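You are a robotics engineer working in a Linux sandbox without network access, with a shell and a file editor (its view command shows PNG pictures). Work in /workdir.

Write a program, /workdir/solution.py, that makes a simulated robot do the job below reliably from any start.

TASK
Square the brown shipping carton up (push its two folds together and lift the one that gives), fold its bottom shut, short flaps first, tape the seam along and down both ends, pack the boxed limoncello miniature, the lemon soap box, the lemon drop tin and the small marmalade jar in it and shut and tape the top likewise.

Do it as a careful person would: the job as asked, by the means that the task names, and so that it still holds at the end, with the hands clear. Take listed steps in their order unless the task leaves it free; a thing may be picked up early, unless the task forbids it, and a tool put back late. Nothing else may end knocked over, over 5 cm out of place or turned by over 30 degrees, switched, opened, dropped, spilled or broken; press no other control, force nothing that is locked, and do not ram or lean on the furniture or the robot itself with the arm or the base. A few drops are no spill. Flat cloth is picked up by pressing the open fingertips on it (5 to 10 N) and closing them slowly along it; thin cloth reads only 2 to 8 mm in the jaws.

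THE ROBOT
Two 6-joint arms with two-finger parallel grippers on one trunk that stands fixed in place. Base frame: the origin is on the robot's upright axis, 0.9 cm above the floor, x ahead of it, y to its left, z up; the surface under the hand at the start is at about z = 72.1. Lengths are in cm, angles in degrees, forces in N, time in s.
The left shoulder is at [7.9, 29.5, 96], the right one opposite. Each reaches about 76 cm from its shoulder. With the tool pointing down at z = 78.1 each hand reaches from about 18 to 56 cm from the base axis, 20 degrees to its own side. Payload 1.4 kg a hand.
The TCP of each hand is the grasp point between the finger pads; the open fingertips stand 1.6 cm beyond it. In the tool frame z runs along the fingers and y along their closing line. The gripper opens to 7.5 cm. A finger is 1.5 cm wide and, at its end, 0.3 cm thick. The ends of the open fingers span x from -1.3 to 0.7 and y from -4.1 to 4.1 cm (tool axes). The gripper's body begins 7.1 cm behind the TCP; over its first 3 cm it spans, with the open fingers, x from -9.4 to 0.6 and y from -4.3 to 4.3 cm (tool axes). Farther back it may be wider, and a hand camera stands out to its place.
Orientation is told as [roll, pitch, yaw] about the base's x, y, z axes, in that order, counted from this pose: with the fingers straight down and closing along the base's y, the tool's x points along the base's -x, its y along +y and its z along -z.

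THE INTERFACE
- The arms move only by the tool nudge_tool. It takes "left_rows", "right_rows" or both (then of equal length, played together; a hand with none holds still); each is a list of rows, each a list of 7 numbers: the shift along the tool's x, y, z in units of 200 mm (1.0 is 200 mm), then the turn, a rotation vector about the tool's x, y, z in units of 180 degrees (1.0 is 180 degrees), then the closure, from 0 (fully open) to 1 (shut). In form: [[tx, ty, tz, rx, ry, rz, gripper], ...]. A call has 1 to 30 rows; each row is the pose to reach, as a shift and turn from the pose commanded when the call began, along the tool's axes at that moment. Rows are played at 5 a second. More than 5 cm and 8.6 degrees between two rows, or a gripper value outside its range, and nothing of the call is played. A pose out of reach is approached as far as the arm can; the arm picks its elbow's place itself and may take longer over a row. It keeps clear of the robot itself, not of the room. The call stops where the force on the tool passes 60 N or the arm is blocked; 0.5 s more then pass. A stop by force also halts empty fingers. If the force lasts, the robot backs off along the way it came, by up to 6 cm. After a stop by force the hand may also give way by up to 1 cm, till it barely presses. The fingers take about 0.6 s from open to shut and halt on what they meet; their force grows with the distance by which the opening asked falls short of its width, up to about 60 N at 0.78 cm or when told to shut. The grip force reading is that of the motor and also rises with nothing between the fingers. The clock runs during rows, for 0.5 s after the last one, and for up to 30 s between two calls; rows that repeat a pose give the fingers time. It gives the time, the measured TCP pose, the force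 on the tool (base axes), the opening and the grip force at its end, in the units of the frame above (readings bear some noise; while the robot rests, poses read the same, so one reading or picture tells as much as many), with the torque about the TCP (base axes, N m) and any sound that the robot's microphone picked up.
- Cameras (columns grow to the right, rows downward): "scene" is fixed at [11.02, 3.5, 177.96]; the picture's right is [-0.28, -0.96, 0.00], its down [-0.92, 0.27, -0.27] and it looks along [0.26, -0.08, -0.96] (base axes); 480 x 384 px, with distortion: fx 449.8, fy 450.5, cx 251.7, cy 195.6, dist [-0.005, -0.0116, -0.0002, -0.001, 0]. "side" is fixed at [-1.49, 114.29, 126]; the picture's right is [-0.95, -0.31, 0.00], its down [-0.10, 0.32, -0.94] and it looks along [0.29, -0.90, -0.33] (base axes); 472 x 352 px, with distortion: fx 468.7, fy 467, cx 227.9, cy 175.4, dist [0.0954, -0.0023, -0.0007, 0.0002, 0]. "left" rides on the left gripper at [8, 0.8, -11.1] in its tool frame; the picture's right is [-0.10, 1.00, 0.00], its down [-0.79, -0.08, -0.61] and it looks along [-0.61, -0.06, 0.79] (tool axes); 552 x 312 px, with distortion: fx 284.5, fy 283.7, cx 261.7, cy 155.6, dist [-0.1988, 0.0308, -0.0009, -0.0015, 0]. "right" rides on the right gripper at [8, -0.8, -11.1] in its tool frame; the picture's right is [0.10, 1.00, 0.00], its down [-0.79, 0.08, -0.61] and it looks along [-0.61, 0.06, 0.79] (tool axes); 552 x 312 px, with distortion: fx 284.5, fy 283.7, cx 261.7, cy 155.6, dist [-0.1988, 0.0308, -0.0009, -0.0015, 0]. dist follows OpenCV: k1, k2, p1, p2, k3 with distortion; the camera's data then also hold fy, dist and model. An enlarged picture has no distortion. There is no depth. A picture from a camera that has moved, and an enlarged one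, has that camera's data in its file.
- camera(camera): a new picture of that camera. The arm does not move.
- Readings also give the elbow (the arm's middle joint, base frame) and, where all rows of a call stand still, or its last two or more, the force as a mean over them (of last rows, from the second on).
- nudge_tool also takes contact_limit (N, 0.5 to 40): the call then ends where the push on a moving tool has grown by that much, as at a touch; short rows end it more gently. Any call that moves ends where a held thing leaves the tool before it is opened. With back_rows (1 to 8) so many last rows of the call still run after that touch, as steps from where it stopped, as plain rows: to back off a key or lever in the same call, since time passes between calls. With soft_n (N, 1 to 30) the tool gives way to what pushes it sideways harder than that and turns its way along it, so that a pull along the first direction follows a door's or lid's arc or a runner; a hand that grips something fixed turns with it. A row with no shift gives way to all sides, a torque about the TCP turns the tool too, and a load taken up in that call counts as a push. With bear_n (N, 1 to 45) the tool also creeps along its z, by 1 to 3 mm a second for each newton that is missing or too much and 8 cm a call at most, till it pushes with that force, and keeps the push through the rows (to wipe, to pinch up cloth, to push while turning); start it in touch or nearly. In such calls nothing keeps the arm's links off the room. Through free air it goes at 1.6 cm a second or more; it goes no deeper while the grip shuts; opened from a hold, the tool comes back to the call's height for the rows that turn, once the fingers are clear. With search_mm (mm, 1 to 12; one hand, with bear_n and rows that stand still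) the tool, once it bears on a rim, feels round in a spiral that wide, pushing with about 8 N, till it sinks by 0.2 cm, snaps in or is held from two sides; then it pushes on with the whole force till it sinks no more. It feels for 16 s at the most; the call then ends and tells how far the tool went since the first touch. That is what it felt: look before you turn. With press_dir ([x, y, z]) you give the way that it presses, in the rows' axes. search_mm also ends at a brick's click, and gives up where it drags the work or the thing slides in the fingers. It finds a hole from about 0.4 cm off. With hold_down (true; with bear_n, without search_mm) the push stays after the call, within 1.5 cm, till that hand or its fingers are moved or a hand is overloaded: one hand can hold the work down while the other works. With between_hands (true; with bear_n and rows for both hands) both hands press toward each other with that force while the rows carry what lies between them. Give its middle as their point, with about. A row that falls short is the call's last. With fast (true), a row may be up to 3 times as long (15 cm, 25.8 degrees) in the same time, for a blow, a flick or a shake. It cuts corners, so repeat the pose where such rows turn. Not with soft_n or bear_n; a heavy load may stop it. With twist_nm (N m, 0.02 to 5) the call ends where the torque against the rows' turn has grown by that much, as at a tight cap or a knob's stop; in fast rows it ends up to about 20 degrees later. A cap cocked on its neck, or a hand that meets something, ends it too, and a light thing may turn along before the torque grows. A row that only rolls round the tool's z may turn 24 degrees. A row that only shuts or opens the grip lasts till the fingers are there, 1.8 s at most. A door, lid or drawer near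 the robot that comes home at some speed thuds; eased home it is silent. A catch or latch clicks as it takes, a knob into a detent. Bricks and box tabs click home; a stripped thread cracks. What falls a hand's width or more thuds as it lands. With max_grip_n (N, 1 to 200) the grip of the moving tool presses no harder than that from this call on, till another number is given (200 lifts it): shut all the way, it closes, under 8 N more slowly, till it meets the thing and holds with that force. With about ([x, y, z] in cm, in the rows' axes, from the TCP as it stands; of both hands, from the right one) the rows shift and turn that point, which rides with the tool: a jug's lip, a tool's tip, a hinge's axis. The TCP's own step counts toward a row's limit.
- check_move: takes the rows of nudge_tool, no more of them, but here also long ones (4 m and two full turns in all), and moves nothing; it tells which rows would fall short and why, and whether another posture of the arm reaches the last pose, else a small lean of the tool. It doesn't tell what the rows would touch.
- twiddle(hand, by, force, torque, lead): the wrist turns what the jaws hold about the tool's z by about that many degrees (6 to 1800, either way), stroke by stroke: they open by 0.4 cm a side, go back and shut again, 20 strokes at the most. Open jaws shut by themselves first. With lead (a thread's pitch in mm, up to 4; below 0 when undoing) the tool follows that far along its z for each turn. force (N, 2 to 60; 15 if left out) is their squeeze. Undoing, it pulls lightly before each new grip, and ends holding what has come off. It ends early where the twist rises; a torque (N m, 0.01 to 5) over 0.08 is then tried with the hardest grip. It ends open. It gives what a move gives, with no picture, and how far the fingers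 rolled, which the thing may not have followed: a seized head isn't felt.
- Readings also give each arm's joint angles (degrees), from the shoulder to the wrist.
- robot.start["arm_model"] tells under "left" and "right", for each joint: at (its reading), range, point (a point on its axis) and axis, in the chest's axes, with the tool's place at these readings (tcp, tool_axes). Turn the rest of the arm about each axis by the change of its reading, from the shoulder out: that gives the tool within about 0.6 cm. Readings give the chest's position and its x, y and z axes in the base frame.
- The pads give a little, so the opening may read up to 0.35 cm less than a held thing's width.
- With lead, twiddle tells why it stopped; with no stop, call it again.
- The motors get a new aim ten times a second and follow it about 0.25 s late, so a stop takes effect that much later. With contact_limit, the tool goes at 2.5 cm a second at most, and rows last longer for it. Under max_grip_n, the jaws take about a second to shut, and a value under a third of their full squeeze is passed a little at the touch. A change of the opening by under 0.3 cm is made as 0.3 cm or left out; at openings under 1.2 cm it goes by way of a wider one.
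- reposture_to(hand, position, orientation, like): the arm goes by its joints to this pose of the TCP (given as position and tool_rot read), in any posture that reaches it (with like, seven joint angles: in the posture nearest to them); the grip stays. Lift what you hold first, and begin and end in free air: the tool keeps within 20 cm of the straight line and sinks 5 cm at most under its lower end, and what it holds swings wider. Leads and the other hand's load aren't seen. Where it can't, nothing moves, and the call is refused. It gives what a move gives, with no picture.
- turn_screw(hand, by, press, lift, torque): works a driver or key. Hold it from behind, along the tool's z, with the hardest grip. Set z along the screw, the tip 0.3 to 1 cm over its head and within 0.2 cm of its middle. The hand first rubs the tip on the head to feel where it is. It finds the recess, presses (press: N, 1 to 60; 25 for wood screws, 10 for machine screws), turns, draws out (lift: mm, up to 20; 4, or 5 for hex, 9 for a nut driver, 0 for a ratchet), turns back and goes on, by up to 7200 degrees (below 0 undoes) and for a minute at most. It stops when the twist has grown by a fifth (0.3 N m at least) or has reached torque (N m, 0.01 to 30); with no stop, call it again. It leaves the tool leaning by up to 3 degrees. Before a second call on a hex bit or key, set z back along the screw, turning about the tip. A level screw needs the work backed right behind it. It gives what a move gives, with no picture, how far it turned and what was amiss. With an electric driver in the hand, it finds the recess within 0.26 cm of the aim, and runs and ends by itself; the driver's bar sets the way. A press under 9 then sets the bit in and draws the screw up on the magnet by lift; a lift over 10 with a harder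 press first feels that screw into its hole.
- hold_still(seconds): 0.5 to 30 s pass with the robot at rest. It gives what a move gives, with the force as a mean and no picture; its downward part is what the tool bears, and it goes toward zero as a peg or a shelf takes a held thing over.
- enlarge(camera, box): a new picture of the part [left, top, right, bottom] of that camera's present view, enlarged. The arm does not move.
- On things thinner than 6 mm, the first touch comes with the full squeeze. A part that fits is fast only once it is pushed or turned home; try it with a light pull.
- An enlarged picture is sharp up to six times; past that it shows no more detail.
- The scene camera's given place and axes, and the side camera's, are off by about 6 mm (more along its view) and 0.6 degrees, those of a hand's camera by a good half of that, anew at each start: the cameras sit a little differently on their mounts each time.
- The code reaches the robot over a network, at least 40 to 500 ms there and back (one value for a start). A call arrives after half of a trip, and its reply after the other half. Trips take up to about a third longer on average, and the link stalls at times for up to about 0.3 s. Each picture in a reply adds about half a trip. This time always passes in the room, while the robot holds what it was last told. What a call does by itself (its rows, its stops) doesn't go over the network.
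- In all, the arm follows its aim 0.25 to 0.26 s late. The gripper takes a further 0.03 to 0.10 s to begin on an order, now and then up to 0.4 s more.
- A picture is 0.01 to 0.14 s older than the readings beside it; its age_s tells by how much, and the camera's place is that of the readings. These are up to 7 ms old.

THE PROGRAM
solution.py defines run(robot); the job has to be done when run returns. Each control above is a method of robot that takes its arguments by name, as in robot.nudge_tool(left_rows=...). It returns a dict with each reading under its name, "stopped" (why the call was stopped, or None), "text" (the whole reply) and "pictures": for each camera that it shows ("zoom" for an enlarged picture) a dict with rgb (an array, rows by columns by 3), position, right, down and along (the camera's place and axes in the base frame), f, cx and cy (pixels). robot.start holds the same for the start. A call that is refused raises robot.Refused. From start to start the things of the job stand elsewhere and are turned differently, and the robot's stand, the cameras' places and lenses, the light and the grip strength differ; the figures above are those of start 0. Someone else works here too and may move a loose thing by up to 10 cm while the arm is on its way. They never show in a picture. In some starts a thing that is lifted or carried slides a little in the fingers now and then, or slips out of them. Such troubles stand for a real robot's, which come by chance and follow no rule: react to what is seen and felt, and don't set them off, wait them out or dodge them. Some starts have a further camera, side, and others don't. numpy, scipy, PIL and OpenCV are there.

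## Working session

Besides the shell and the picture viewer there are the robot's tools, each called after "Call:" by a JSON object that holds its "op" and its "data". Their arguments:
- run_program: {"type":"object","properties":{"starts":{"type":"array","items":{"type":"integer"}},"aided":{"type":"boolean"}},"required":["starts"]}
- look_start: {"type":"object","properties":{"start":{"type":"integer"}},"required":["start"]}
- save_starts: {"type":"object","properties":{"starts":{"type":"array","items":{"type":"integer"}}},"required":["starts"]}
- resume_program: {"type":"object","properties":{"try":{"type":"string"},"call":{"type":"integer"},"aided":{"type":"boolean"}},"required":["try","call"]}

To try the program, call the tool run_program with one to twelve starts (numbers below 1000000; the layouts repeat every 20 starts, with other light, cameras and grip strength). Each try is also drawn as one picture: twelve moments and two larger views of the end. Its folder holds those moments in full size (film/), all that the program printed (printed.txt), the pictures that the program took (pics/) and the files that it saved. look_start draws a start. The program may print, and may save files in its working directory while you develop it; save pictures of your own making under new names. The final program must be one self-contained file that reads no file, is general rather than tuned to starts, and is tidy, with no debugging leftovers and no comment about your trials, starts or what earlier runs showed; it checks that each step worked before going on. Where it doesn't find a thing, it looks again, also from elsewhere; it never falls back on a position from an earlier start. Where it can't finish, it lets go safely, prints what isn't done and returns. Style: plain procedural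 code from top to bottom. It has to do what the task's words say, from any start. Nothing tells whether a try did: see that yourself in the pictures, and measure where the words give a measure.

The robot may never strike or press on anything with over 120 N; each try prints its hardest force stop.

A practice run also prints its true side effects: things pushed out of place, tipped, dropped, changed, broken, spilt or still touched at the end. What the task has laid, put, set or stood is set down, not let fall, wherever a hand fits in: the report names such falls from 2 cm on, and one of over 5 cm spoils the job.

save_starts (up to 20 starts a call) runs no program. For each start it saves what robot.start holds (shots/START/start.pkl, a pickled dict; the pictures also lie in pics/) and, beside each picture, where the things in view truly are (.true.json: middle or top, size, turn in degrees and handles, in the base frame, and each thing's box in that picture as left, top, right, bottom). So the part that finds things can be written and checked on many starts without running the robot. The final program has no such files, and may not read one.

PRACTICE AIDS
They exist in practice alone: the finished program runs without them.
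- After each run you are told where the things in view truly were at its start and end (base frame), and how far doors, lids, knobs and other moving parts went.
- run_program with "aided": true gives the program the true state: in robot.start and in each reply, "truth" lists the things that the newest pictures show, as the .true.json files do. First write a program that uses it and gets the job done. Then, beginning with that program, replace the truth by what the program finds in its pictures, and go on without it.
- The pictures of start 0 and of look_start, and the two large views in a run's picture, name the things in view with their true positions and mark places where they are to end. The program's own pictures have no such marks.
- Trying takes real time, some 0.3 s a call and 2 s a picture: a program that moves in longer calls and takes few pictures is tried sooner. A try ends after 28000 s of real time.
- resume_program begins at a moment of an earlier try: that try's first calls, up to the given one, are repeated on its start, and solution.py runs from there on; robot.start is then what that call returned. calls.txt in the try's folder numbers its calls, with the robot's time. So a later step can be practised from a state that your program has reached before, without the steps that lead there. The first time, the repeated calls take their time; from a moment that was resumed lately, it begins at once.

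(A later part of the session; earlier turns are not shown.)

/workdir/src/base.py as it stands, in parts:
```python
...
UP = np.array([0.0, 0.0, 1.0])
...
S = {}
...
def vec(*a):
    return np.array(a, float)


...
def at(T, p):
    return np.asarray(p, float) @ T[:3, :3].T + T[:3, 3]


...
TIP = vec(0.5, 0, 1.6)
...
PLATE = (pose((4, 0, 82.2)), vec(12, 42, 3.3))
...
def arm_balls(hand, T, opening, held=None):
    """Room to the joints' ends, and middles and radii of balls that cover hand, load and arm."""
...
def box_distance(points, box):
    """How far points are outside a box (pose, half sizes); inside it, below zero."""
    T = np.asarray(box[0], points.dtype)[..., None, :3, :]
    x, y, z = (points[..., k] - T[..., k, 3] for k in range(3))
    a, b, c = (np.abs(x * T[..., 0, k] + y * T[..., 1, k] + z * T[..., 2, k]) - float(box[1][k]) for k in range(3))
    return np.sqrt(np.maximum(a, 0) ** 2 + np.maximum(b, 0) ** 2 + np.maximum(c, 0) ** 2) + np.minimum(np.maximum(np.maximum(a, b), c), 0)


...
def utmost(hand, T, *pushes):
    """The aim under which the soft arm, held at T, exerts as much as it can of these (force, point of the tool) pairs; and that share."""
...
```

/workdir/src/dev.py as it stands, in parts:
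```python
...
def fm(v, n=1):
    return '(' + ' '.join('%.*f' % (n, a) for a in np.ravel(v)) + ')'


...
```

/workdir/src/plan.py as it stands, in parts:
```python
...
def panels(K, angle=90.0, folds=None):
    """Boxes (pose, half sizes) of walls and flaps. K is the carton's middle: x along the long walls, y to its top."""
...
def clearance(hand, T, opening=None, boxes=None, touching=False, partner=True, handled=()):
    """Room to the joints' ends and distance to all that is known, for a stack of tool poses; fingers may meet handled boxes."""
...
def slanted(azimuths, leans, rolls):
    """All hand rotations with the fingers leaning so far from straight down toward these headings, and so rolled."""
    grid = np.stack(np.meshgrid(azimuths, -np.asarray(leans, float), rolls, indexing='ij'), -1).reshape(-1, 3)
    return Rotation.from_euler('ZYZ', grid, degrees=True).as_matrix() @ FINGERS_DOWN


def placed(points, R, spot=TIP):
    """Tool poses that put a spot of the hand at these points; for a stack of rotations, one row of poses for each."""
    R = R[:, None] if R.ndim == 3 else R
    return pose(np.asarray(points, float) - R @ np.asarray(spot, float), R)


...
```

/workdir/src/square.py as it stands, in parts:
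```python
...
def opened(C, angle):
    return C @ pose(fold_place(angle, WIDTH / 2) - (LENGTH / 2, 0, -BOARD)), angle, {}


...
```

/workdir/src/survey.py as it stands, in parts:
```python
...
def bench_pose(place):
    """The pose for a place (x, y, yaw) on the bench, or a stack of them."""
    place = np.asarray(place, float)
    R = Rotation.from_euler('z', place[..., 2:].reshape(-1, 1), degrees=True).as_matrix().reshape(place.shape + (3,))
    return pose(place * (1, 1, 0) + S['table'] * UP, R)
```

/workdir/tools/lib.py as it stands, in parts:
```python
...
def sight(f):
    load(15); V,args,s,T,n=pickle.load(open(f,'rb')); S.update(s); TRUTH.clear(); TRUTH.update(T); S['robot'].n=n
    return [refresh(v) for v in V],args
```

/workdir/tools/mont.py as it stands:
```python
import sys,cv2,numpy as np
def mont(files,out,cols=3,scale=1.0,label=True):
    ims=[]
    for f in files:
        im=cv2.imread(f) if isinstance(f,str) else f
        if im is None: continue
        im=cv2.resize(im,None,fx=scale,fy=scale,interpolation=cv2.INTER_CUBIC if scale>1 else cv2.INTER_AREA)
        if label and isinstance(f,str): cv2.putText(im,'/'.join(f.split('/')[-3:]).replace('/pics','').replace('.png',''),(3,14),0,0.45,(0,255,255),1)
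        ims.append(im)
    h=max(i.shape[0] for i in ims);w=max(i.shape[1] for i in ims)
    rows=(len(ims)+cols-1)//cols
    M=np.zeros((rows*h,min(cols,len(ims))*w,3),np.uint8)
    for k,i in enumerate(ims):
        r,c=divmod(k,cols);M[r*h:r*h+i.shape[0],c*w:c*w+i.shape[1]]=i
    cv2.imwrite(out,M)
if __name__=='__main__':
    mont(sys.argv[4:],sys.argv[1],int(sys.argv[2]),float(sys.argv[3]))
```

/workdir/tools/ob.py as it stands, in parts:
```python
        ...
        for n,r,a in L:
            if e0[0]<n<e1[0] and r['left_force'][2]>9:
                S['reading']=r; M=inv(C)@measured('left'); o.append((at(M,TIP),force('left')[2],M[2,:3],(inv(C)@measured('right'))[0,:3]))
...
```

```bash
cd /workdir && python3 tools/ob.py 08 09 10 2>&1 | tail -80; cat tools/lib.py; cat exp/all.py exp/early.py
```

```text
Traceback (most recent call last):
  File "/workdir/tools/ob.py", line 16, in <module>
    if o: print(d[14:].replace('start',''),'a%d yaw %d'%(e0[5],e0[4]),'pin',fm(o[0][0]),fm(o[-2][0]-o[0][0]),'F %.0f %.0f'%(o[0][1],o[-2][1]),'n',fm(o[0][2][:2],2),'r',fm(o[1][3],1),'moved',fm([*D[:2,3],heading(D[:3,0])],0),'a%d'%e1[5])
                                                                                           ~^^^^
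IndexError: list index out of range
import sys,os
sys.path.insert(0,'/workdir/tools')
from mont import mont
for _p in os.environ.get('PARTS','base plan see spot find survey square handle tape close pack dev').split(): exec(compile(open(f'/workdir/src/{_p}.py').read(),_p,'exec'))
def draw(view,boxes,camera=None,im=None,col=None):
    im=view['rgb'][:,:,::-1].astype(np.uint8).copy() if im is None else im
    camera=view['pose'] if camera is None else camera
    w,l,n,c=edge_marks(view,camera,boxes)
    if len(w):
        for p,k in zip(project(view,mark_places(boxes,w,l),camera)[0],np.abs(c).argmax(1)): cv2.circle(im,tuple((p*8).round().astype(int)),6,col or [(0,0,255),(0,255,0),(255,0,0)][k],-1,cv2.LINE_AA,3)
    cv2.drawContours(im,cv2.findContours(view['hidden'],cv2.RETR_LIST,cv2.CHAIN_APPROX_NONE)[0],-1,(255,255,0),1)
    return im
class Rb:
    def __init__(s,st): s.start=st
def load(s):
    st=pickle.load(open(f'/workdir/shots/{s}/start.pkl','rb')); begin(Rb(st)); S['table']=72.7; return st
def ck(f,s=15):
    load(s); c=pickle.load(open('/workdir/runs/'+f,'rb')); S.update(c[0]); TRUTH.clear(); TRUTH.update(c[1])
def refresh(v):
    v['rgb']=v['rgb'].astype(np.float32); soft=np.log(cv2.GaussianBlur(v['rgb'],(0,0),0.6)+8)
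    v['warmth'],v['light']=soft[...,0]-soft[...,2],soft[...,:2].mean(-1)
    if v['owner']=='scene': paint(v['hidden'], v, at(PLATE[0], CUBE * (PLATE[1] + 0.5)))
    return v
def survey_of(s):
    load(s); V,T,K,z=pickle.load(open(f'/workdir/runs/0{68 if s<12 else 69}_start{s}/survey.pkl','rb'))
    for v in V.values(): refresh(v)
    L=pickle.load(open('/workdir/tools/lay.pkl','rb'))[s]
    return V,{**L['T'],**T},L
def mapim(a):
    a=np.asarray(a)
    if a.dtype==bool: a=a*255
    a=np.clip(a,0,255).astype(np.uint8)
    a=np.dstack([a]*3) if a.ndim==2 else a[:,:,::-1]
    return a[::-1,::-1].copy()
def mp(p): return (int(MAP.shape[1]-1-(p[1]-MAP[0,0,1])/MAP_CELL),int(MAP.shape[0]-1-(p[0]-MAP[0,0,0])/MAP_CELL))
import glob
def sight(f):
    load(15); V,args,s,T,n=pickle.load(open(f,'rb')); S.update(s); TRUTH.clear(); TRUTH.update(T); S['robot'].n=n
    return [refresh(v) for v in V],args
#use base plan see spot find survey square handle tape close pack main dev
whole_job = run
SEE_LEGS = True
def run(robot):
    import sys, contextlib
    with open('log.txt', 'w', buffering=1) as f, contextlib.redirect_stdout(f):
        try: whole_job(robot)
        except Exception as e: print('CRASH', repr(e), whence(e))
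    lines = open('log.txt').read().split('\n')
    print('\n'.join(l[:150] for l in lines if l.startswith(('Trouble', 'CRASH', 'Not done', 'The carton'))))
#use base plan see spot find survey square handle tape close pack main dev
whole_job = run; STEPS = STEPS[:2]; BY_EDGE = True
SEE_LEGS = True
def run(robot):
    import sys, contextlib
    with open('log.txt', 'w', buffering=1) as f, contextlib.redirect_stdout(f):
        try: whole_job(robot)
        except Exception as e: print('CRASH', repr(e), whence(e))
    lines = open('log.txt').read().split('\n')
    print('\n'.join(l[:150] for l in lines if l.startswith(('Trouble', 'CRASH', 'Not done', 'The carton'))))
```

```bash
cd /workdir && sed -i 's/        if o: print/        if len(o)>1: print/' tools/ob.py && python3 tools/ob.py 09 10 2>&1 | tail -70
```

```text
095_9 a40 yaw -103 pin (0.6 -10.9 0.7) (0.0 0.0 0.0) F 10 10 n (-0.35 0.61) r (0.3 -0.7 -0.6) moved (-0 -0 0) a85
098_7 a31 yaw -111 pin (0.9 -11.8 -0.0) (0.3 0.0 0.2) F 21 20 n (-0.41 0.69) r (-0.0 -0.8 -0.6) moved (-1 -6 -2) a82
099_10 a35 yaw -114 pin (1.0 -10.7 0.2) (0.4 0.1 0.2) F 12 10 n (-0.41 0.70) r (0.2 -0.7 -0.6) moved (-0 1 -0) a85
099_14 a37 yaw -112 pin (0.9 -11.2 0.2) (0.9 0.1 0.2) F 15 10 n (-0.41 0.70) r (0.1 -0.8 -0.6) moved (-1 -1 7) a83
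099_16 a37 yaw -116 pin (1.2 -11.0 0.5) (-0.1 0.0 -0.0) F 10 11 n (-0.41 0.71) r (0.2 -0.8 -0.6) moved (-0 -0 1) a84
099_19 a30 yaw -117 pin (1.9 -11.0 0.5) (0.3 0.0 0.1) F 11 9 n (-0.42 0.70) r (0.2 -0.7 -0.6) moved (2 -0 -0) a89
099_3 a36 yaw -112 pin (1.0 -10.7 0.4) (0.0 0.0 0.0) F 10 10 n (-0.41 0.71) r (0.2 -0.8 -0.6) moved (0 1 6) a91
099_4 a38 yaw -107 pin (1.0 -10.6 0.4) (0.0 -0.0 0.0) F 12 11 n (-0.41 0.70) r (-0.1 -0.8 -0.6) moved (0 0 0) a86
104_104 a38 yaw -114 pin (0.8 -11.4 0.2) (0.5 0.1 0.2) F 13 12 n (-0.57 0.57) r (0.3 -0.7 -0.6) moved (0 -0 1) a86
104_105 a31 yaw -110 pin (1.2 -10.7 0.4) (0.2 -0.0 0.1) F 12 11 n (-0.58 0.57) r (0.3 -0.7 -0.6) moved (0 0 -0) a85
104_106 a37 yaw -109 pin (0.8 -11.3 0.2) (0.0 -0.0 -0.0) F 11 12 n (-0.57 0.58) r (-0.1 -0.8 -0.6) moved (-1 -0 7) a83
104_108 a31 yaw -99 pin (0.5 -11.5 -0.1) (0.9 -0.1 0.2) F 16 14 n (-0.57 0.57) r (0.1 -0.8 -0.6) moved (-0 0 -0) a85
104_111 a39 yaw -114 pin (1.3 -11.1 0.2) (0.7 0.3 0.1) F 17 12 n (-0.58 0.57) r (0.2 -0.7 -0.6) moved (0 1 1) a85
104_117 a50 yaw -82 pin (1.1 -11.1 0.5) (0.8 -0.2 -0.1) F 20 18 n (0.16 0.54) r (0.3 -0.7 -0.6) moved (0 1 1) a85
104_119 a38 yaw -109 pin (1.4 -10.9 0.5) (0.4 0.1 0.3) F 15 13 n (-0.59 0.57) r (-0.1 -0.8 -0.6) moved (-0 0 -0) a85
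105_103 a35 yaw -116 pin (0.8 -11.5 0.2) (3.2 -0.7 0.1) F 21 14 n (-0.62 0.52) r (0.2 -0.7 -0.6) moved (-0 0 2) a85
105_108 a31 yaw -100 pin (0.5 -11.5 0.1) (0.5 -0.1 0.1) F 18 18 n (0.09 0.55) r (0.3 -0.7 -0.6) moved (-0 -0 0) a85
105_109 a39 yaw -108 pin (0.7 -10.9 0.2) (0.0 -0.0 -0.1) F 22 18 n (-0.45 0.53) r (0.3 -0.7 -0.6) moved (-4 1 4) a31
105_109 a31 yaw -104 pin (1.0 -11.3 0.4) (0.6 0.4 -0.2) F 18 15 n (0.08 0.56) r (0.3 -0.7 -0.6) moved (-6 1 16) a43
105_109 a43 yaw -88 pin (1.3 -11.5 0.7) (0.8 0.1 -0.2) F 19 15 n (0.19 0.53) r (0.3 -0.7 -0.6) moved (-7 -2 36) a42
105_109 a42 yaw -52 pin (0.9 -11.3 0.6) (2.5 -1.6 -0.0) F 18 13 n (-0.64 0.51) r (0.4 -0.9 -0.3) moved (-1 2 -10) a83
105_110 a31 yaw -121 pin (0.1 -11.4 -0.1) (1.9 0.0 0.1) F 25 17 n (-0.62 0.51) r (0.1 -0.8 -0.6) moved (-2 0 -0) a79
105_112 a31 yaw -121 pin (0.8 -11.9 -0.5) (2.2 -0.3 0.3) F 17 11 n (-0.61 0.50) r (0.1 -1.0 -0.1) moved (0 -0 -0) a86
105_117 a37 yaw -111 pin (0.6 -11.8 -0.0) (0.4 -0.0 0.0) F 22 19 n (-0.43 0.53) r (0.2 -0.7 -0.6) moved (0 -1 1) a85
107_103 a37 yaw -105 pin (0.8 -11.3 0.2) (0.6 -0.3 -0.0) F 20 18 n (-0.45 0.52) r (0.3 -0.7 -0.6) moved (-9 1 9) a39
107_103 a39 yaw -96 pin (1.1 -11.7 0.2) (1.1 -0.1 0.2) F 22 15 n (-0.62 0.51) r (0.1 -0.8 -0.6) moved (1 -0 -0) a86
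107_107 a37 yaw -113 pin (1.6 -11.9 -0.0) (0.4 -0.0 0.2) F 22 20 n (-0.62 0.51) r (0.2 -0.8 -0.6) moved (-0 -0 0) a85
107_108 a31 yaw -106 pin (0.2 -11.9 -0.2) (0.6 0.0 0.1) F 21 20 n (-0.62 0.51) r (0.3 -0.7 -0.6) moved (-0 -1 0) a85
107_109 a38 yaw -108 pin (0.6 -11.4 0.1) (-0.3 0.2 -0.1) F 20 18 n (-0.45 0.53) r (0.3 -0.7 -0.6) moved (-5 -0 6) a28
107_109 a28 yaw -102 pin (1.1 -10.8 0.3) (0.7 0.1 0.2) F 20 20 n (0.19 0.53) r (0.4 -0.8 -0.5) moved (1 1 -1) a85
107_110 a36 yaw -113 pin (0.7 -11.8 -0.3) (0.7 0.1 0.1) F 22 18 n (-0.61 0.51) r (0.1 -0.8 -0.6) moved (0 -0 0) a85
107_112 a32 yaw -111 pin (0.8 -11.4 0.0) (1.1 0.2 0.3) F 15 12 n (-0.62 0.51) r (-0.0 -1.0 0.1) moved (0 0 -0) a86
107_113 a34 yaw -102 pin (1.0 -11.4 -0.3) (0.8 0.3 0.6) F 19 9 n (-0.61 0.52) r (0.3 -0.8 -0.6) moved (1 -0 0) a87
107_114 a33 yaw -110 pin (0.6 -11.9 -0.2) (0.5 -0.1 0.1) F 19 20 n (-0.62 0.51) r (0.2 -0.8 -0.6) moved (1 -1 -0) a85
107_115 a34 yaw -112 pin (1.6 -11.8 0.1) (0.6 0.2 0.3) F 22 19 n (-0.63 0.51) r (0.1 -0.8 -0.6) moved (0 -0 1) a87
107_116 a35 yaw -112 pin (1.1 -11.2 0.1) (0.7 0.2 0.3) F 22 13 n (-0.62 0.52) r (0.2 -0.8 -0.6) moved (0 -0 1) a85
107_117 a32 yaw -119 pin (-0.1 -11.0 -0.0) (0.6 0.0 0.0) F 25 19 n (-0.61 0.52) r (-0.0 -0.8 -0.6) moved (-1 1 1) a84
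107_118 a29 yaw -91 pin (0.8 -11.4 0.3) (0.9 -0.1 -0.3) F 17 12 n (0.17 0.45) r (0.2 -0.7 -0.6) moved (-20 -6 21) a21
```

```bash
cd /workdir && grep -n "def surroundings" -A14 src/handle.py && grep -n "edgewise" src/*.py && grep -n "def gripping" -A6 src/handle.py && cat src/dev.py | head -120
```

```text
91:def surroundings(states, handled=()):
92-    """Settings for the clearance of a path along which the carton goes through these states (pose, angle, folds)."""
93-    shapes = [panels(*state) for state in states]
94-    moving = {name: (np.array([shape[name][0] for shape in shapes]), half) for name, (_, half) in shapes[0].items()}
95-    still = [box for name, thing in S['things'].items() if name != 'carton' for box in thing]
96-    return {'boxes': still + [box for name, box in moving.items() if name not in handled], 'handled': [moving[name] for name in handled]}
97-
98-
99-def flap_grips(flap, bent=0.0):
100-    """Tool poses, in the carton's frame, that hold a flap by its faces, the way out from it and how they are liked."""
101-    F, half = panels(np.eye(4), S['angle'], {flap: S['folds'].get(flap, 0) + bent})[flap]
102-    out = vec(0, ENDS[flap[1]], 0)
103-    return [(F @ placed(out * (FLAP / 2 - 2.8) + (along * (half[0] - 2.5), 0, 0), rot(UP, slant) @ axes(-out, (side, 0, 0))), F[:3, :3] @ out,
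104-             -abs(along) - abs(slant) / 60) for along in np.linspace(-1, 1, 7) for slant in range(-80, 81, 10) for side in (1, -1)]
105-
src/square.py:31:def edgewise(turns):
src/square.py:38:    return placed([PIN], edgewise(slanted(range(10, 91, 10), range(25, 61, 5), range(-110, 111, 10))))
src/tape.py:173:    holds = placed(spots, edgewise(slanted(range(-170, -49, 8), range(20, 69, 8), range(0, 360, 10)))).reshape(-1, 4, 4)
194:def gripping(turns, push):
195-    """Those of the hand rotations in which the pads, and not the smooth edge of the fingers, meet what is pushed this way."""
196-    return turns[np.abs(turns[:, :, 0] @ push + 0.17) < 0.25]
197-
198-
199-def lay_carton():
200-    """Fingertips clasp the end walls off their middle and lift; the carton swings with the left hand and is lowered on to its side."""
# ---------------------------------------------------------------- development aids
import pickle, time, os
np.set_printoptions(precision=2, suppress=True, linewidth=200)
TRUTH = {}


class Spy:
    def __init__(self, robot):
        self.r = robot; self.start = robot.start; self.Refused = robot.Refused; self.n = 0; self.log = []
        self.keep(robot.start)
    def keep(self, reply):
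        for t in reply.get('truth') or []:
            TRUTH[t['name'].replace('brown shipping ', '')] = dict(t, call=self.n)
    def __getattr__(self, name):
        def call(**k):
            self.n += 1
            reply = getattr(self.r, name)(**k)
            self.keep(reply)
            if 'left_position' in reply and 'aim' in S:
                self.log.append((self.n, {k: v for k, v in reply.items() if k not in ('pictures', 'text')}, dict(S['aim'])))
                if len(self.log) % 5 == 0 or 'out of reach' in reply['text']: pickle.dump(self.log, open('log.pkl', 'wb'))
            if name == 'check_move' and (falls_short(reply) or not S.get('checked')): S['checked'] = 1; print('   check', reply['text'][:300].replace('\n', ' | '))
            if name in ('nudge_tool', 'hold_still', 'reposture_to'):
                extra = [l for l in reply['text'].split('\n') if not l.startswith(('stops so far', 'clock', 'left_', 'right_', 'chest', 'left joints', 'right joints', 'heard: rip'))]
                if extra: print('   [%d]' % self.n, ' | '.join(extra))
            return reply
        return call


def force(hand):
    return np.array(S['reading'][hand + '_force'], float)


def show(tag, *hands):
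    for h in hands or HANDS:
        M, A = measured(h), S['aim'][h]
        print('[%d] %s %s' % (S['robot'].n, tag, h[0]), fm(M[:3, 3]), 'err', fm(M[:3, 3] - A[:3, 3]), 'rot', fm(rotvec(M[:3, :3] @ A[:3, :3].T), 0), 'F', fm(force(h), 0), 'gap', gap(h))


def raw_project(c, P):
    d = np.asarray(P, float) - c['position']
    z = d @ c['along']
    return vec(c['cx'] + c['f'] * (d @ c['right']) / z, c['cy'] + c['f'] * (d @ c['down']) / z), z


def peek(cam, centre, radius):
    c = S['cams'][cam]
    (u, v), z = raw_project(c, centre)
    h, w = c['shape']
    a = min(c['f'] * radius / z, w / 2); b = a * h / w
    u = np.clip(u, a, w - a); v = np.clip(v, b, h - b)
    return S['robot'].enlarge(camera=cam, box=[int(u - a), int(v - b), int(u + a), int(v + b)])['pictures']['zoom']


def tstate(tag='', gun=False):
    n = S['robot'].n
    out = []
    for k, t in TRUTH.items():
        if t['call'] != n: continue
        if k == 'carton' or (gun and k == 'blue tape gun'): out.append('%s %s yaw %g tilt %s' % (k, fm(t['centre']), t.get('yaw'), t.get('tilt')))
        elif 'now' in t and abs(t['now']) > 1.0 and k not in ('carton back wall',): out.append('%s=%g' % (''.join(w[0] if i else w[:2] for i, w in enumerate(k.split()[1:3])), t['now']))
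    print('[%d] %s truth:' % (n, tag), '; '.join(out))


def checkpoint(name):
    note(S['robot'].hold_still(seconds=0.5))
    pickle.dump(({k: v for k, v in S.items() if k not in ('robot', 'whole')}, TRUTH, S['robot'].n), open('ck_%s.pkl' % name, 'wb'))
    print('CHECKPOINT', name, 'call', S['robot'].n, 'clock', S['reading']['clock'])


def dev_begin(robot, state=None):
    spy = Spy(robot)
    if state and robot.start['clock'] > 0:
        import base64, zlib
        s, t, n = min((pickle.loads(zlib.decompress(base64.b64decode(x))) for x in state), key=lambda c: abs(c[0]['reading']['clock'] - robot.start['clock']))
        S.clear(); S.update(s); TRUTH.update(t); spy.n = n; S['robot'] = spy; S.setdefault('taped', None); S.setdefault('slippery', False)
        note(robot.start)
    else:
        begin(spy)
        S['cams'] = {k: dict({a: b for a, b in p.items() if a != 'rgb'}, shape=p['rgb'].shape[:2]) for k, p in robot.start['pictures'].items()}
    S['verbose'] = 1; S['legs'] = SEE_LEGS
    return spy


def carton0():
    t = TRUTH['carton']
    return pose([t['centre'][0], t['centre'][1], t['foot_top_z'][0]], rot(UP, t['yaw']))


def tip(p, R, off=(0, 0, 1.6)):
    return pose(np.asarray(p, float) - R @ np.asarray(off, float), R)


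def chk(hand, Ts):
    r = [solve_arm(hand, T) for T in (Ts if isinstance(Ts, list) else [Ts])]
    k = int(np.argmin([a[1] for a in r]))
    if r[k][1] < 3: print('!! reach', hand, k, r[k][0], round(r[k][1], 1))
    return Ts


def fm(v, n=1):
    return '(' + ' '.join('%.*f' % (n, a) for a in np.ravel(v)) + ')'


def lean(d, t):
    return unit(d) * math.sin(math.radians(t)) - UP * math.cos(math.radians(t))





def gun0():
    t = TRUTH['blue tape gun']
    return pose([t['centre'][0], t['centre'][1], t['foot_top_z'][0]], rot(UP, t['yaw'])) @ pose((3.8, 0.93, 0))


def true_carton(tag=None):
    """(K, angle, folds) from the newest truth."""
    if not TRUTH: return
    n = max(t['call'] for k, t in TRUTH.items() if k.startswith('carton ') and 'now' in t)
```

```bash
cd /workdir && cat > /tmp/pin1.py <<'E'
exec(open('/workdir/tools/lib.py').read())
import time
sight(min(glob.glob('/workdir/runs/107_start118/sight_*')))
S['things']={}
def flapclear(C,T,angles):
    room,m,r=arm_balls('left',T,0.1)
    out=np.full(len(T),99.)
    for a in angles:
        for n,b in panels(*opened(C,a)).items():
            if n in ('front',('front','bottom')): continue
            out=np.minimum(out,(box_distance(m,b)-r).min(-1))
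    return room,out,(box_distance(m,PLATE)-r).min(-1)
turns=slanted(range(0,91,10),range(25,61,5),range(-110,111,10))
for lim in (0.58,0.72):
  R=turns[np.abs(turns[:,2,1])<lim]
  for pins in ([(1,-10.8,.3)],[(-2,-11,.3)],[(1,-11,.3),(-2,-11,.3),(4,-11,.3)]):
    print(lim,pins)
    P=placed(pins,R).reshape(-1,4,4)
    for pl in [(46,-15,-118),(45,-16,-108),(44,-18,-106),(42,-18,-104),(44,-14,-95),(46,-20,-91),(48,-24,-100),(42,-10,-115)]:
        C=bench_pose(vec(*pl)); T=C@P
        room,f,p=flapclear(C,T,(28,40,50,65,90,135))
        g=clearance('left',T,0.1,[],touching=True,partner=False)[1]
        sh=utmost('left',T,(-12*UP,TIP))[1]
        sc=np.minimum(np.minimum(f,room/6),2)+np.minimum(g,0.5)*2+3*sh
        k=sc.argmax()
        print('  ',pl,'flap %.1f room %.0f plate %.1f other %.1f share %.2f'%(f[k],room[k],p[k],g[k],sh[k]),'n',fm(P[k,2,:2],2),fm(at(P[k],TIP)))
E
python3 /tmp/pin1.py
```

```text
0.58 [(1, -10.8, 0.3)]
   (46, -15, -118) flap 0.7 room 39 plate 5.7 other 1.4 share 1.00 n (-0.63 0.53) (1.0 -10.8 0.3)
   (45, -16, -108) flap 0.1 room 43 plate 3.3 other 1.8 share 1.00 n (0.10 0.56) (1.0 -10.8 0.3)
   (44, -18, -106) flap 0.1 room 65 plate 4.0 other 2.5 share 1.00 n (-0.45 0.54) (1.0 -10.8 0.3)
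   (42, -18, -104) flap -0.2 room 10 plate 3.5 other 2.0 share 1.00 n (0.10 0.56) (1.0 -10.8 0.3)
   (44, -14, -95) flap 0.1 room 64 plate 3.5 other 2.0 share 1.00 n (-0.32 0.56) (1.0 -10.8 0.3)
   (46, -20, -91) flap 0.3 room 1 plate 3.2 other 1.7 share 1.00 n (0.20 0.54) (1.0 -10.8 0.3)
   (48, -24, -100) flap 0.7 room 54 plate 5.1 other 1.4 share 1.00 n (-0.63 0.53) (1.0 -10.8 0.3)
   (42, -10, -115) flap 0.1 room 48 plate 3.5 other 2.0 share 1.00 n (-0.32 0.56) (1.0 -10.8 0.3)
0.58 [(-2, -11, 0.3)]
   (46, -15, -118) flap 0.6 room 37 plate 6.0 other 4.0 share 1.00 n (0.10 0.56) (-2.0 -11.0 0.3)
   (45, -16, -108) flap 0.6 room 51 plate 3.6 other 2.1 share 1.00 n (0.10 0.56) (-2.0 -11.0 0.3)
   (44, -18, -106) flap 0.4 room 54 plate 3.3 other 1.8 share 1.00 n (-0.00 0.57) (-2.0 -11.0 0.3)
   (42, -18, -104) flap -0.1 room 66 plate 3.5 other 2.0 share 1.00 n (-0.32 0.56) (-2.0 -11.0 0.3)
   (44, -14, -95) flap 0.1 room 68 plate 3.6 other 2.1 share 1.00 n (-0.32 0.56) (-2.0 -11.0 0.3)
   (46, -20, -91) flap 0.6 room 16 plate 3.8 other 2.3 share 1.00 n (0.10 0.56) (-2.0 -11.0 0.3)
   (48, -24, -100) flap 0.6 room 13 plate 6.0 other 4.0 share 1.00 n (0.10 0.56) (-2.0 -11.0 0.3)
   (42, -10, -115) flap 0.2 room 40 plate 4.4 other 2.9 share 1.00 n (-0.45 0.54) (-2.0 -11.0 0.3)
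0.58 [(1, -11, 0.3), (-2, -11, 0.3), (4, -11, 0.3)]
   (46, -15, -118) flap 0.9 room 38 plate 5.5 other 1.4 share 1.00 n (-0.63 0.53) (1.0 -11.0 0.3)
   (45, -16, -108) flap 0.6 room 51 plate 3.6 other 2.1 share 1.00 n (0.10 0.56) (-2.0 -11.0 0.3)
   (44, -18, -106) flap 0.4 room 54 plate 3.3 other 1.8 share 1.00 n (-0.00 0.57) (-2.0 -11.0 0.3)
   (42, -18, -104) flap -0.1 room 66 plate 3.5 other 2.0 share 1.00 n (-0.32 0.56) (-2.0 -11.0 0.3)
   (44, -14, -95) flap 0.2 room 64 plate 3.3 other 1.8 share 1.00 n (-0.32 0.56) (1.0 -11.0 0.3)
   (46, -20, -91) flap 0.6 room 16 plate 3.8 other 2.3 share 1.00 n (0.10 0.56) (-2.0 -11.0 0.3)
   (48, -24, -100) flap 0.9 room 54 plate 5.0 other 1.4 share 1.00 n (-0.63 0.53) (1.0 -11.0 0.3)
   (42, -10, -115) flap 0.2 room 40 plate 4.4 other 2.9 share 1.00 n (-0.45 0.54) (-2.0 -11.0 0.3)
0.72 [(1, -10.8, 0.3)]
   (46, -15, -118) flap 1.3 room 27 plate 3.6 other 1.1 share 1.00 n (-0.56 0.66) (1.0 -10.8 0.3)
   (45, -16, -108) flap 0.7 room 62 plate 4.4 other 2.9 share 1.00 n (-0.35 0.61) (1.0 -10.8 0.3)
   (44, -18, -106) flap 0.2 room 64 plate 3.5 other 2.0 share 1.00 n (-0.22 0.60) (1.0 -10.8 0.3)
   (42, -18, -104) flap -0.2 room 10 plate 3.5 other 2.0 share 1.00 n (0.10 0.56) (1.0 -10.8 0.3)
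   (44, -14, -95) flap 0.1 room 64 plate 3.5 other 2.0 share 1.00 n (-0.32 0.56) (1.0 -10.8 0.3)
   (46, -20, -91) flap 0.7 room 38 plate 4.1 other 2.6 share 1.00 n (-0.35 0.61) (1.0 -10.8 0.3)
   (48, -24, -100) flap 1.3 room 22 plate 4.6 other 3.1 share 1.00 n (-0.12 0.70) (1.0 -10.8 0.3)
   (42, -10, -115) flap 0.3 room 41 plate 3.8 other 2.3 share 1.00 n (-0.35 0.61) (1.0 -10.8 0.3)
0.72 [(-2, -11, 0.3)]
   (46, -15, -118) flap 1.2 room 26 plate 3.9 other 2.3 share 1.00 n (0.22 0.60) (-2.0 -11.0 0.3)
   (45, -16, -108) flap 0.7 room 64 plate 3.7 other 2.2 share 1.00 n (-0.11 0.63) (-2.0 -11.0 0.3)
   (44, -18, -106) flap 0.5 room 65 plate 3.6 other 2.1 share 1.00 n (-0.22 0.60) (-2.0 -11.0 0.3)
   (42, -18, -104) flap -0.1 room 66 plate 3.5 other 2.0 share 1.00 n (-0.32 0.56) (-2.0 -11.0 0.3)
   (44, -14, -95) flap 0.1 room 68 plate 3.6 other 2.1 share 1.00 n (-0.32 0.56) (-2.0 -11.0 0.3)
   (46, -20, -91) flap 0.9 room 20 plate 3.1 other 1.6 share 1.00 n (-0.00 0.64) (-2.0 -11.0 0.3)
   (48, -24, -100) flap 1.4 room 7 plate 3.9 other 2.3 share 1.00 n (0.12 0.70) (-2.0 -11.0 0.3)
   (42, -10, -115) flap 0.5 room 39 plate 3.6 other 2.1 share 1.00 n (-0.35 0.61) (-2.0 -11.0 0.3)
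0.72 [(1, -11, 0.3), (-2, -11, 0.3), (4, -11, 0.3)]
   (46, -15, -118) flap 1.4 room 26 plate 3.4 other 1.1 share 1.00 n (-0.56 0.66) (1.0 -11.0 0.3)
   (45, -16, -108) flap 0.9 room 62 plate 4.2 other 2.7 share 1.00 n (-0.35 0.61) (1.0 -11.0 0.3)
   (44, -18, -106) flap 0.5 room 65 plate 3.6 other 2.1 share 1.00 n (-0.22 0.60) (-2.0 -11.0 0.3)
   (42, -18, -104) flap -0.1 room 66 plate 3.5 other 2.0 share 1.00 n (-0.32 0.56) (-2.0 -11.0 0.3)
   (44, -14, -95) flap 0.2 room 64 plate 3.3 other 1.8 share 1.00 n (-0.32 0.56) (1.0 -11.0 0.3)
   (46, -20, -91) flap 0.9 room 20 plate 3.1 other 1.6 share 1.00 n (-0.00 0.64) (-2.0 -11.0 0.3)
   (48, -24, -100) flap 1.5 room 22 plate 4.4 other 2.9 share 1.00 n (-0.12 0.70) (1.0 -11.0 0.3)
   (42, -10, -115) flap 0.5 room 41 plate 3.6 other 2.1 share 1.00 n (-0.35 0.61) (1.0 -11.0 0.3)
```

```bash
cd /workdir && sed -i "s/r\['left_force'\]\[2\]>9/r['left_force'][2]>float(os.environ.get('F',9))/" tools/ob.py && F=4 python3 tools/ob.py 09 100 101 102 103 2>&1 | tail -50
```

```text
095_0 a38 yaw -110 pin (1.1 -11.1 0.5) (-0.0 0.0 -0.0) F 6 7 n (-0.18 0.68) r (0.3 -0.7 -0.6) moved (-2 1 9) a84
095_2 a33 yaw -115 pin (1.2 -10.5 0.5) (0.3 0.1 0.0) F 6 5 n (-0.18 0.68) r (0.1 -0.7 -0.7) moved (-2 1 7) a84
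095_9 a40 yaw -103 pin (0.6 -10.9 0.7) (0.0 0.1 0.1) F 10 7 n (-0.35 0.61) r (0.3 -0.7 -0.6) moved (-0 -0 0) a85
098_7 a31 yaw -111 pin (0.9 -11.8 -0.0) (0.3 0.0 0.2) F 21 20 n (-0.41 0.69) r (-0.0 -0.8 -0.6) moved (-1 -6 -2) a82
099_1 a28 yaw -116 pin (1.5 -10.5 0.5) (0.3 -0.2 0.1) F 8 6 n (-0.19 0.68) r (0.2 -0.8 -0.6) moved (1 0 1) a88
099_10 a35 yaw -114 pin (1.0 -10.7 0.2) (0.4 0.1 0.2) F 12 10 n (-0.41 0.70) r (0.2 -0.7 -0.6) moved (-0 1 -0) a85
099_11 a39 yaw -113 pin (1.4 -11.0 0.6) (0.9 0.1 -0.0) F 8 6 n (-0.00 0.71) r (0.3 -0.7 -0.6) moved (0 -0 0) a87
099_13 a28 yaw -119 pin (0.7 -11.3 0.7) (0.0 0.0 0.0) F 5 5 n (-0.58 0.58) r (0.2 -0.8 -0.6) moved (-5 -1 7) a68
099_14 a37 yaw -112 pin (0.9 -11.2 0.2) (0.9 0.1 0.2) F 15 10 n (-0.41 0.70) r (0.1 -0.8 -0.6) moved (-1 -1 7) a83
099_16 a37 yaw -116 pin (1.2 -11.0 0.5) (0.2 0.0 0.1) F 10 8 n (-0.41 0.71) r (0.2 -0.8 -0.6) moved (-0 -0 1) a84
099_18 a36 yaw -104 pin (0.9 -10.8 0.5) (0.0 -0.0 0.0) F 7 6 n (-0.35 0.61) r (0.3 -0.7 -0.6) moved (-1 0 3) a84
099_19 a30 yaw -117 pin (1.9 -11.0 0.5) (0.3 0.0 0.1) F 11 9 n (-0.42 0.70) r (0.2 -0.7 -0.6) moved (2 -0 -0) a89
099_3 a36 yaw -112 pin (1.0 -10.7 0.4) (0.5 0.2 0.1) F 10 6 n (-0.41 0.71) r (0.2 -0.8 -0.6) moved (0 1 6) a91
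099_4 a38 yaw -107 pin (1.0 -10.6 0.4) (1.4 -0.0 0.1) F 12 8 n (-0.41 0.70) r (-0.1 -0.8 -0.6) moved (0 0 0) a86
099_5 a36 yaw -114 pin (1.6 -11.0 0.5) (0.2 -0.0 0.0) F 6 7 n (-0.00 0.71) r (0.3 -0.7 -0.6) moved (1 0 -0) a85
```

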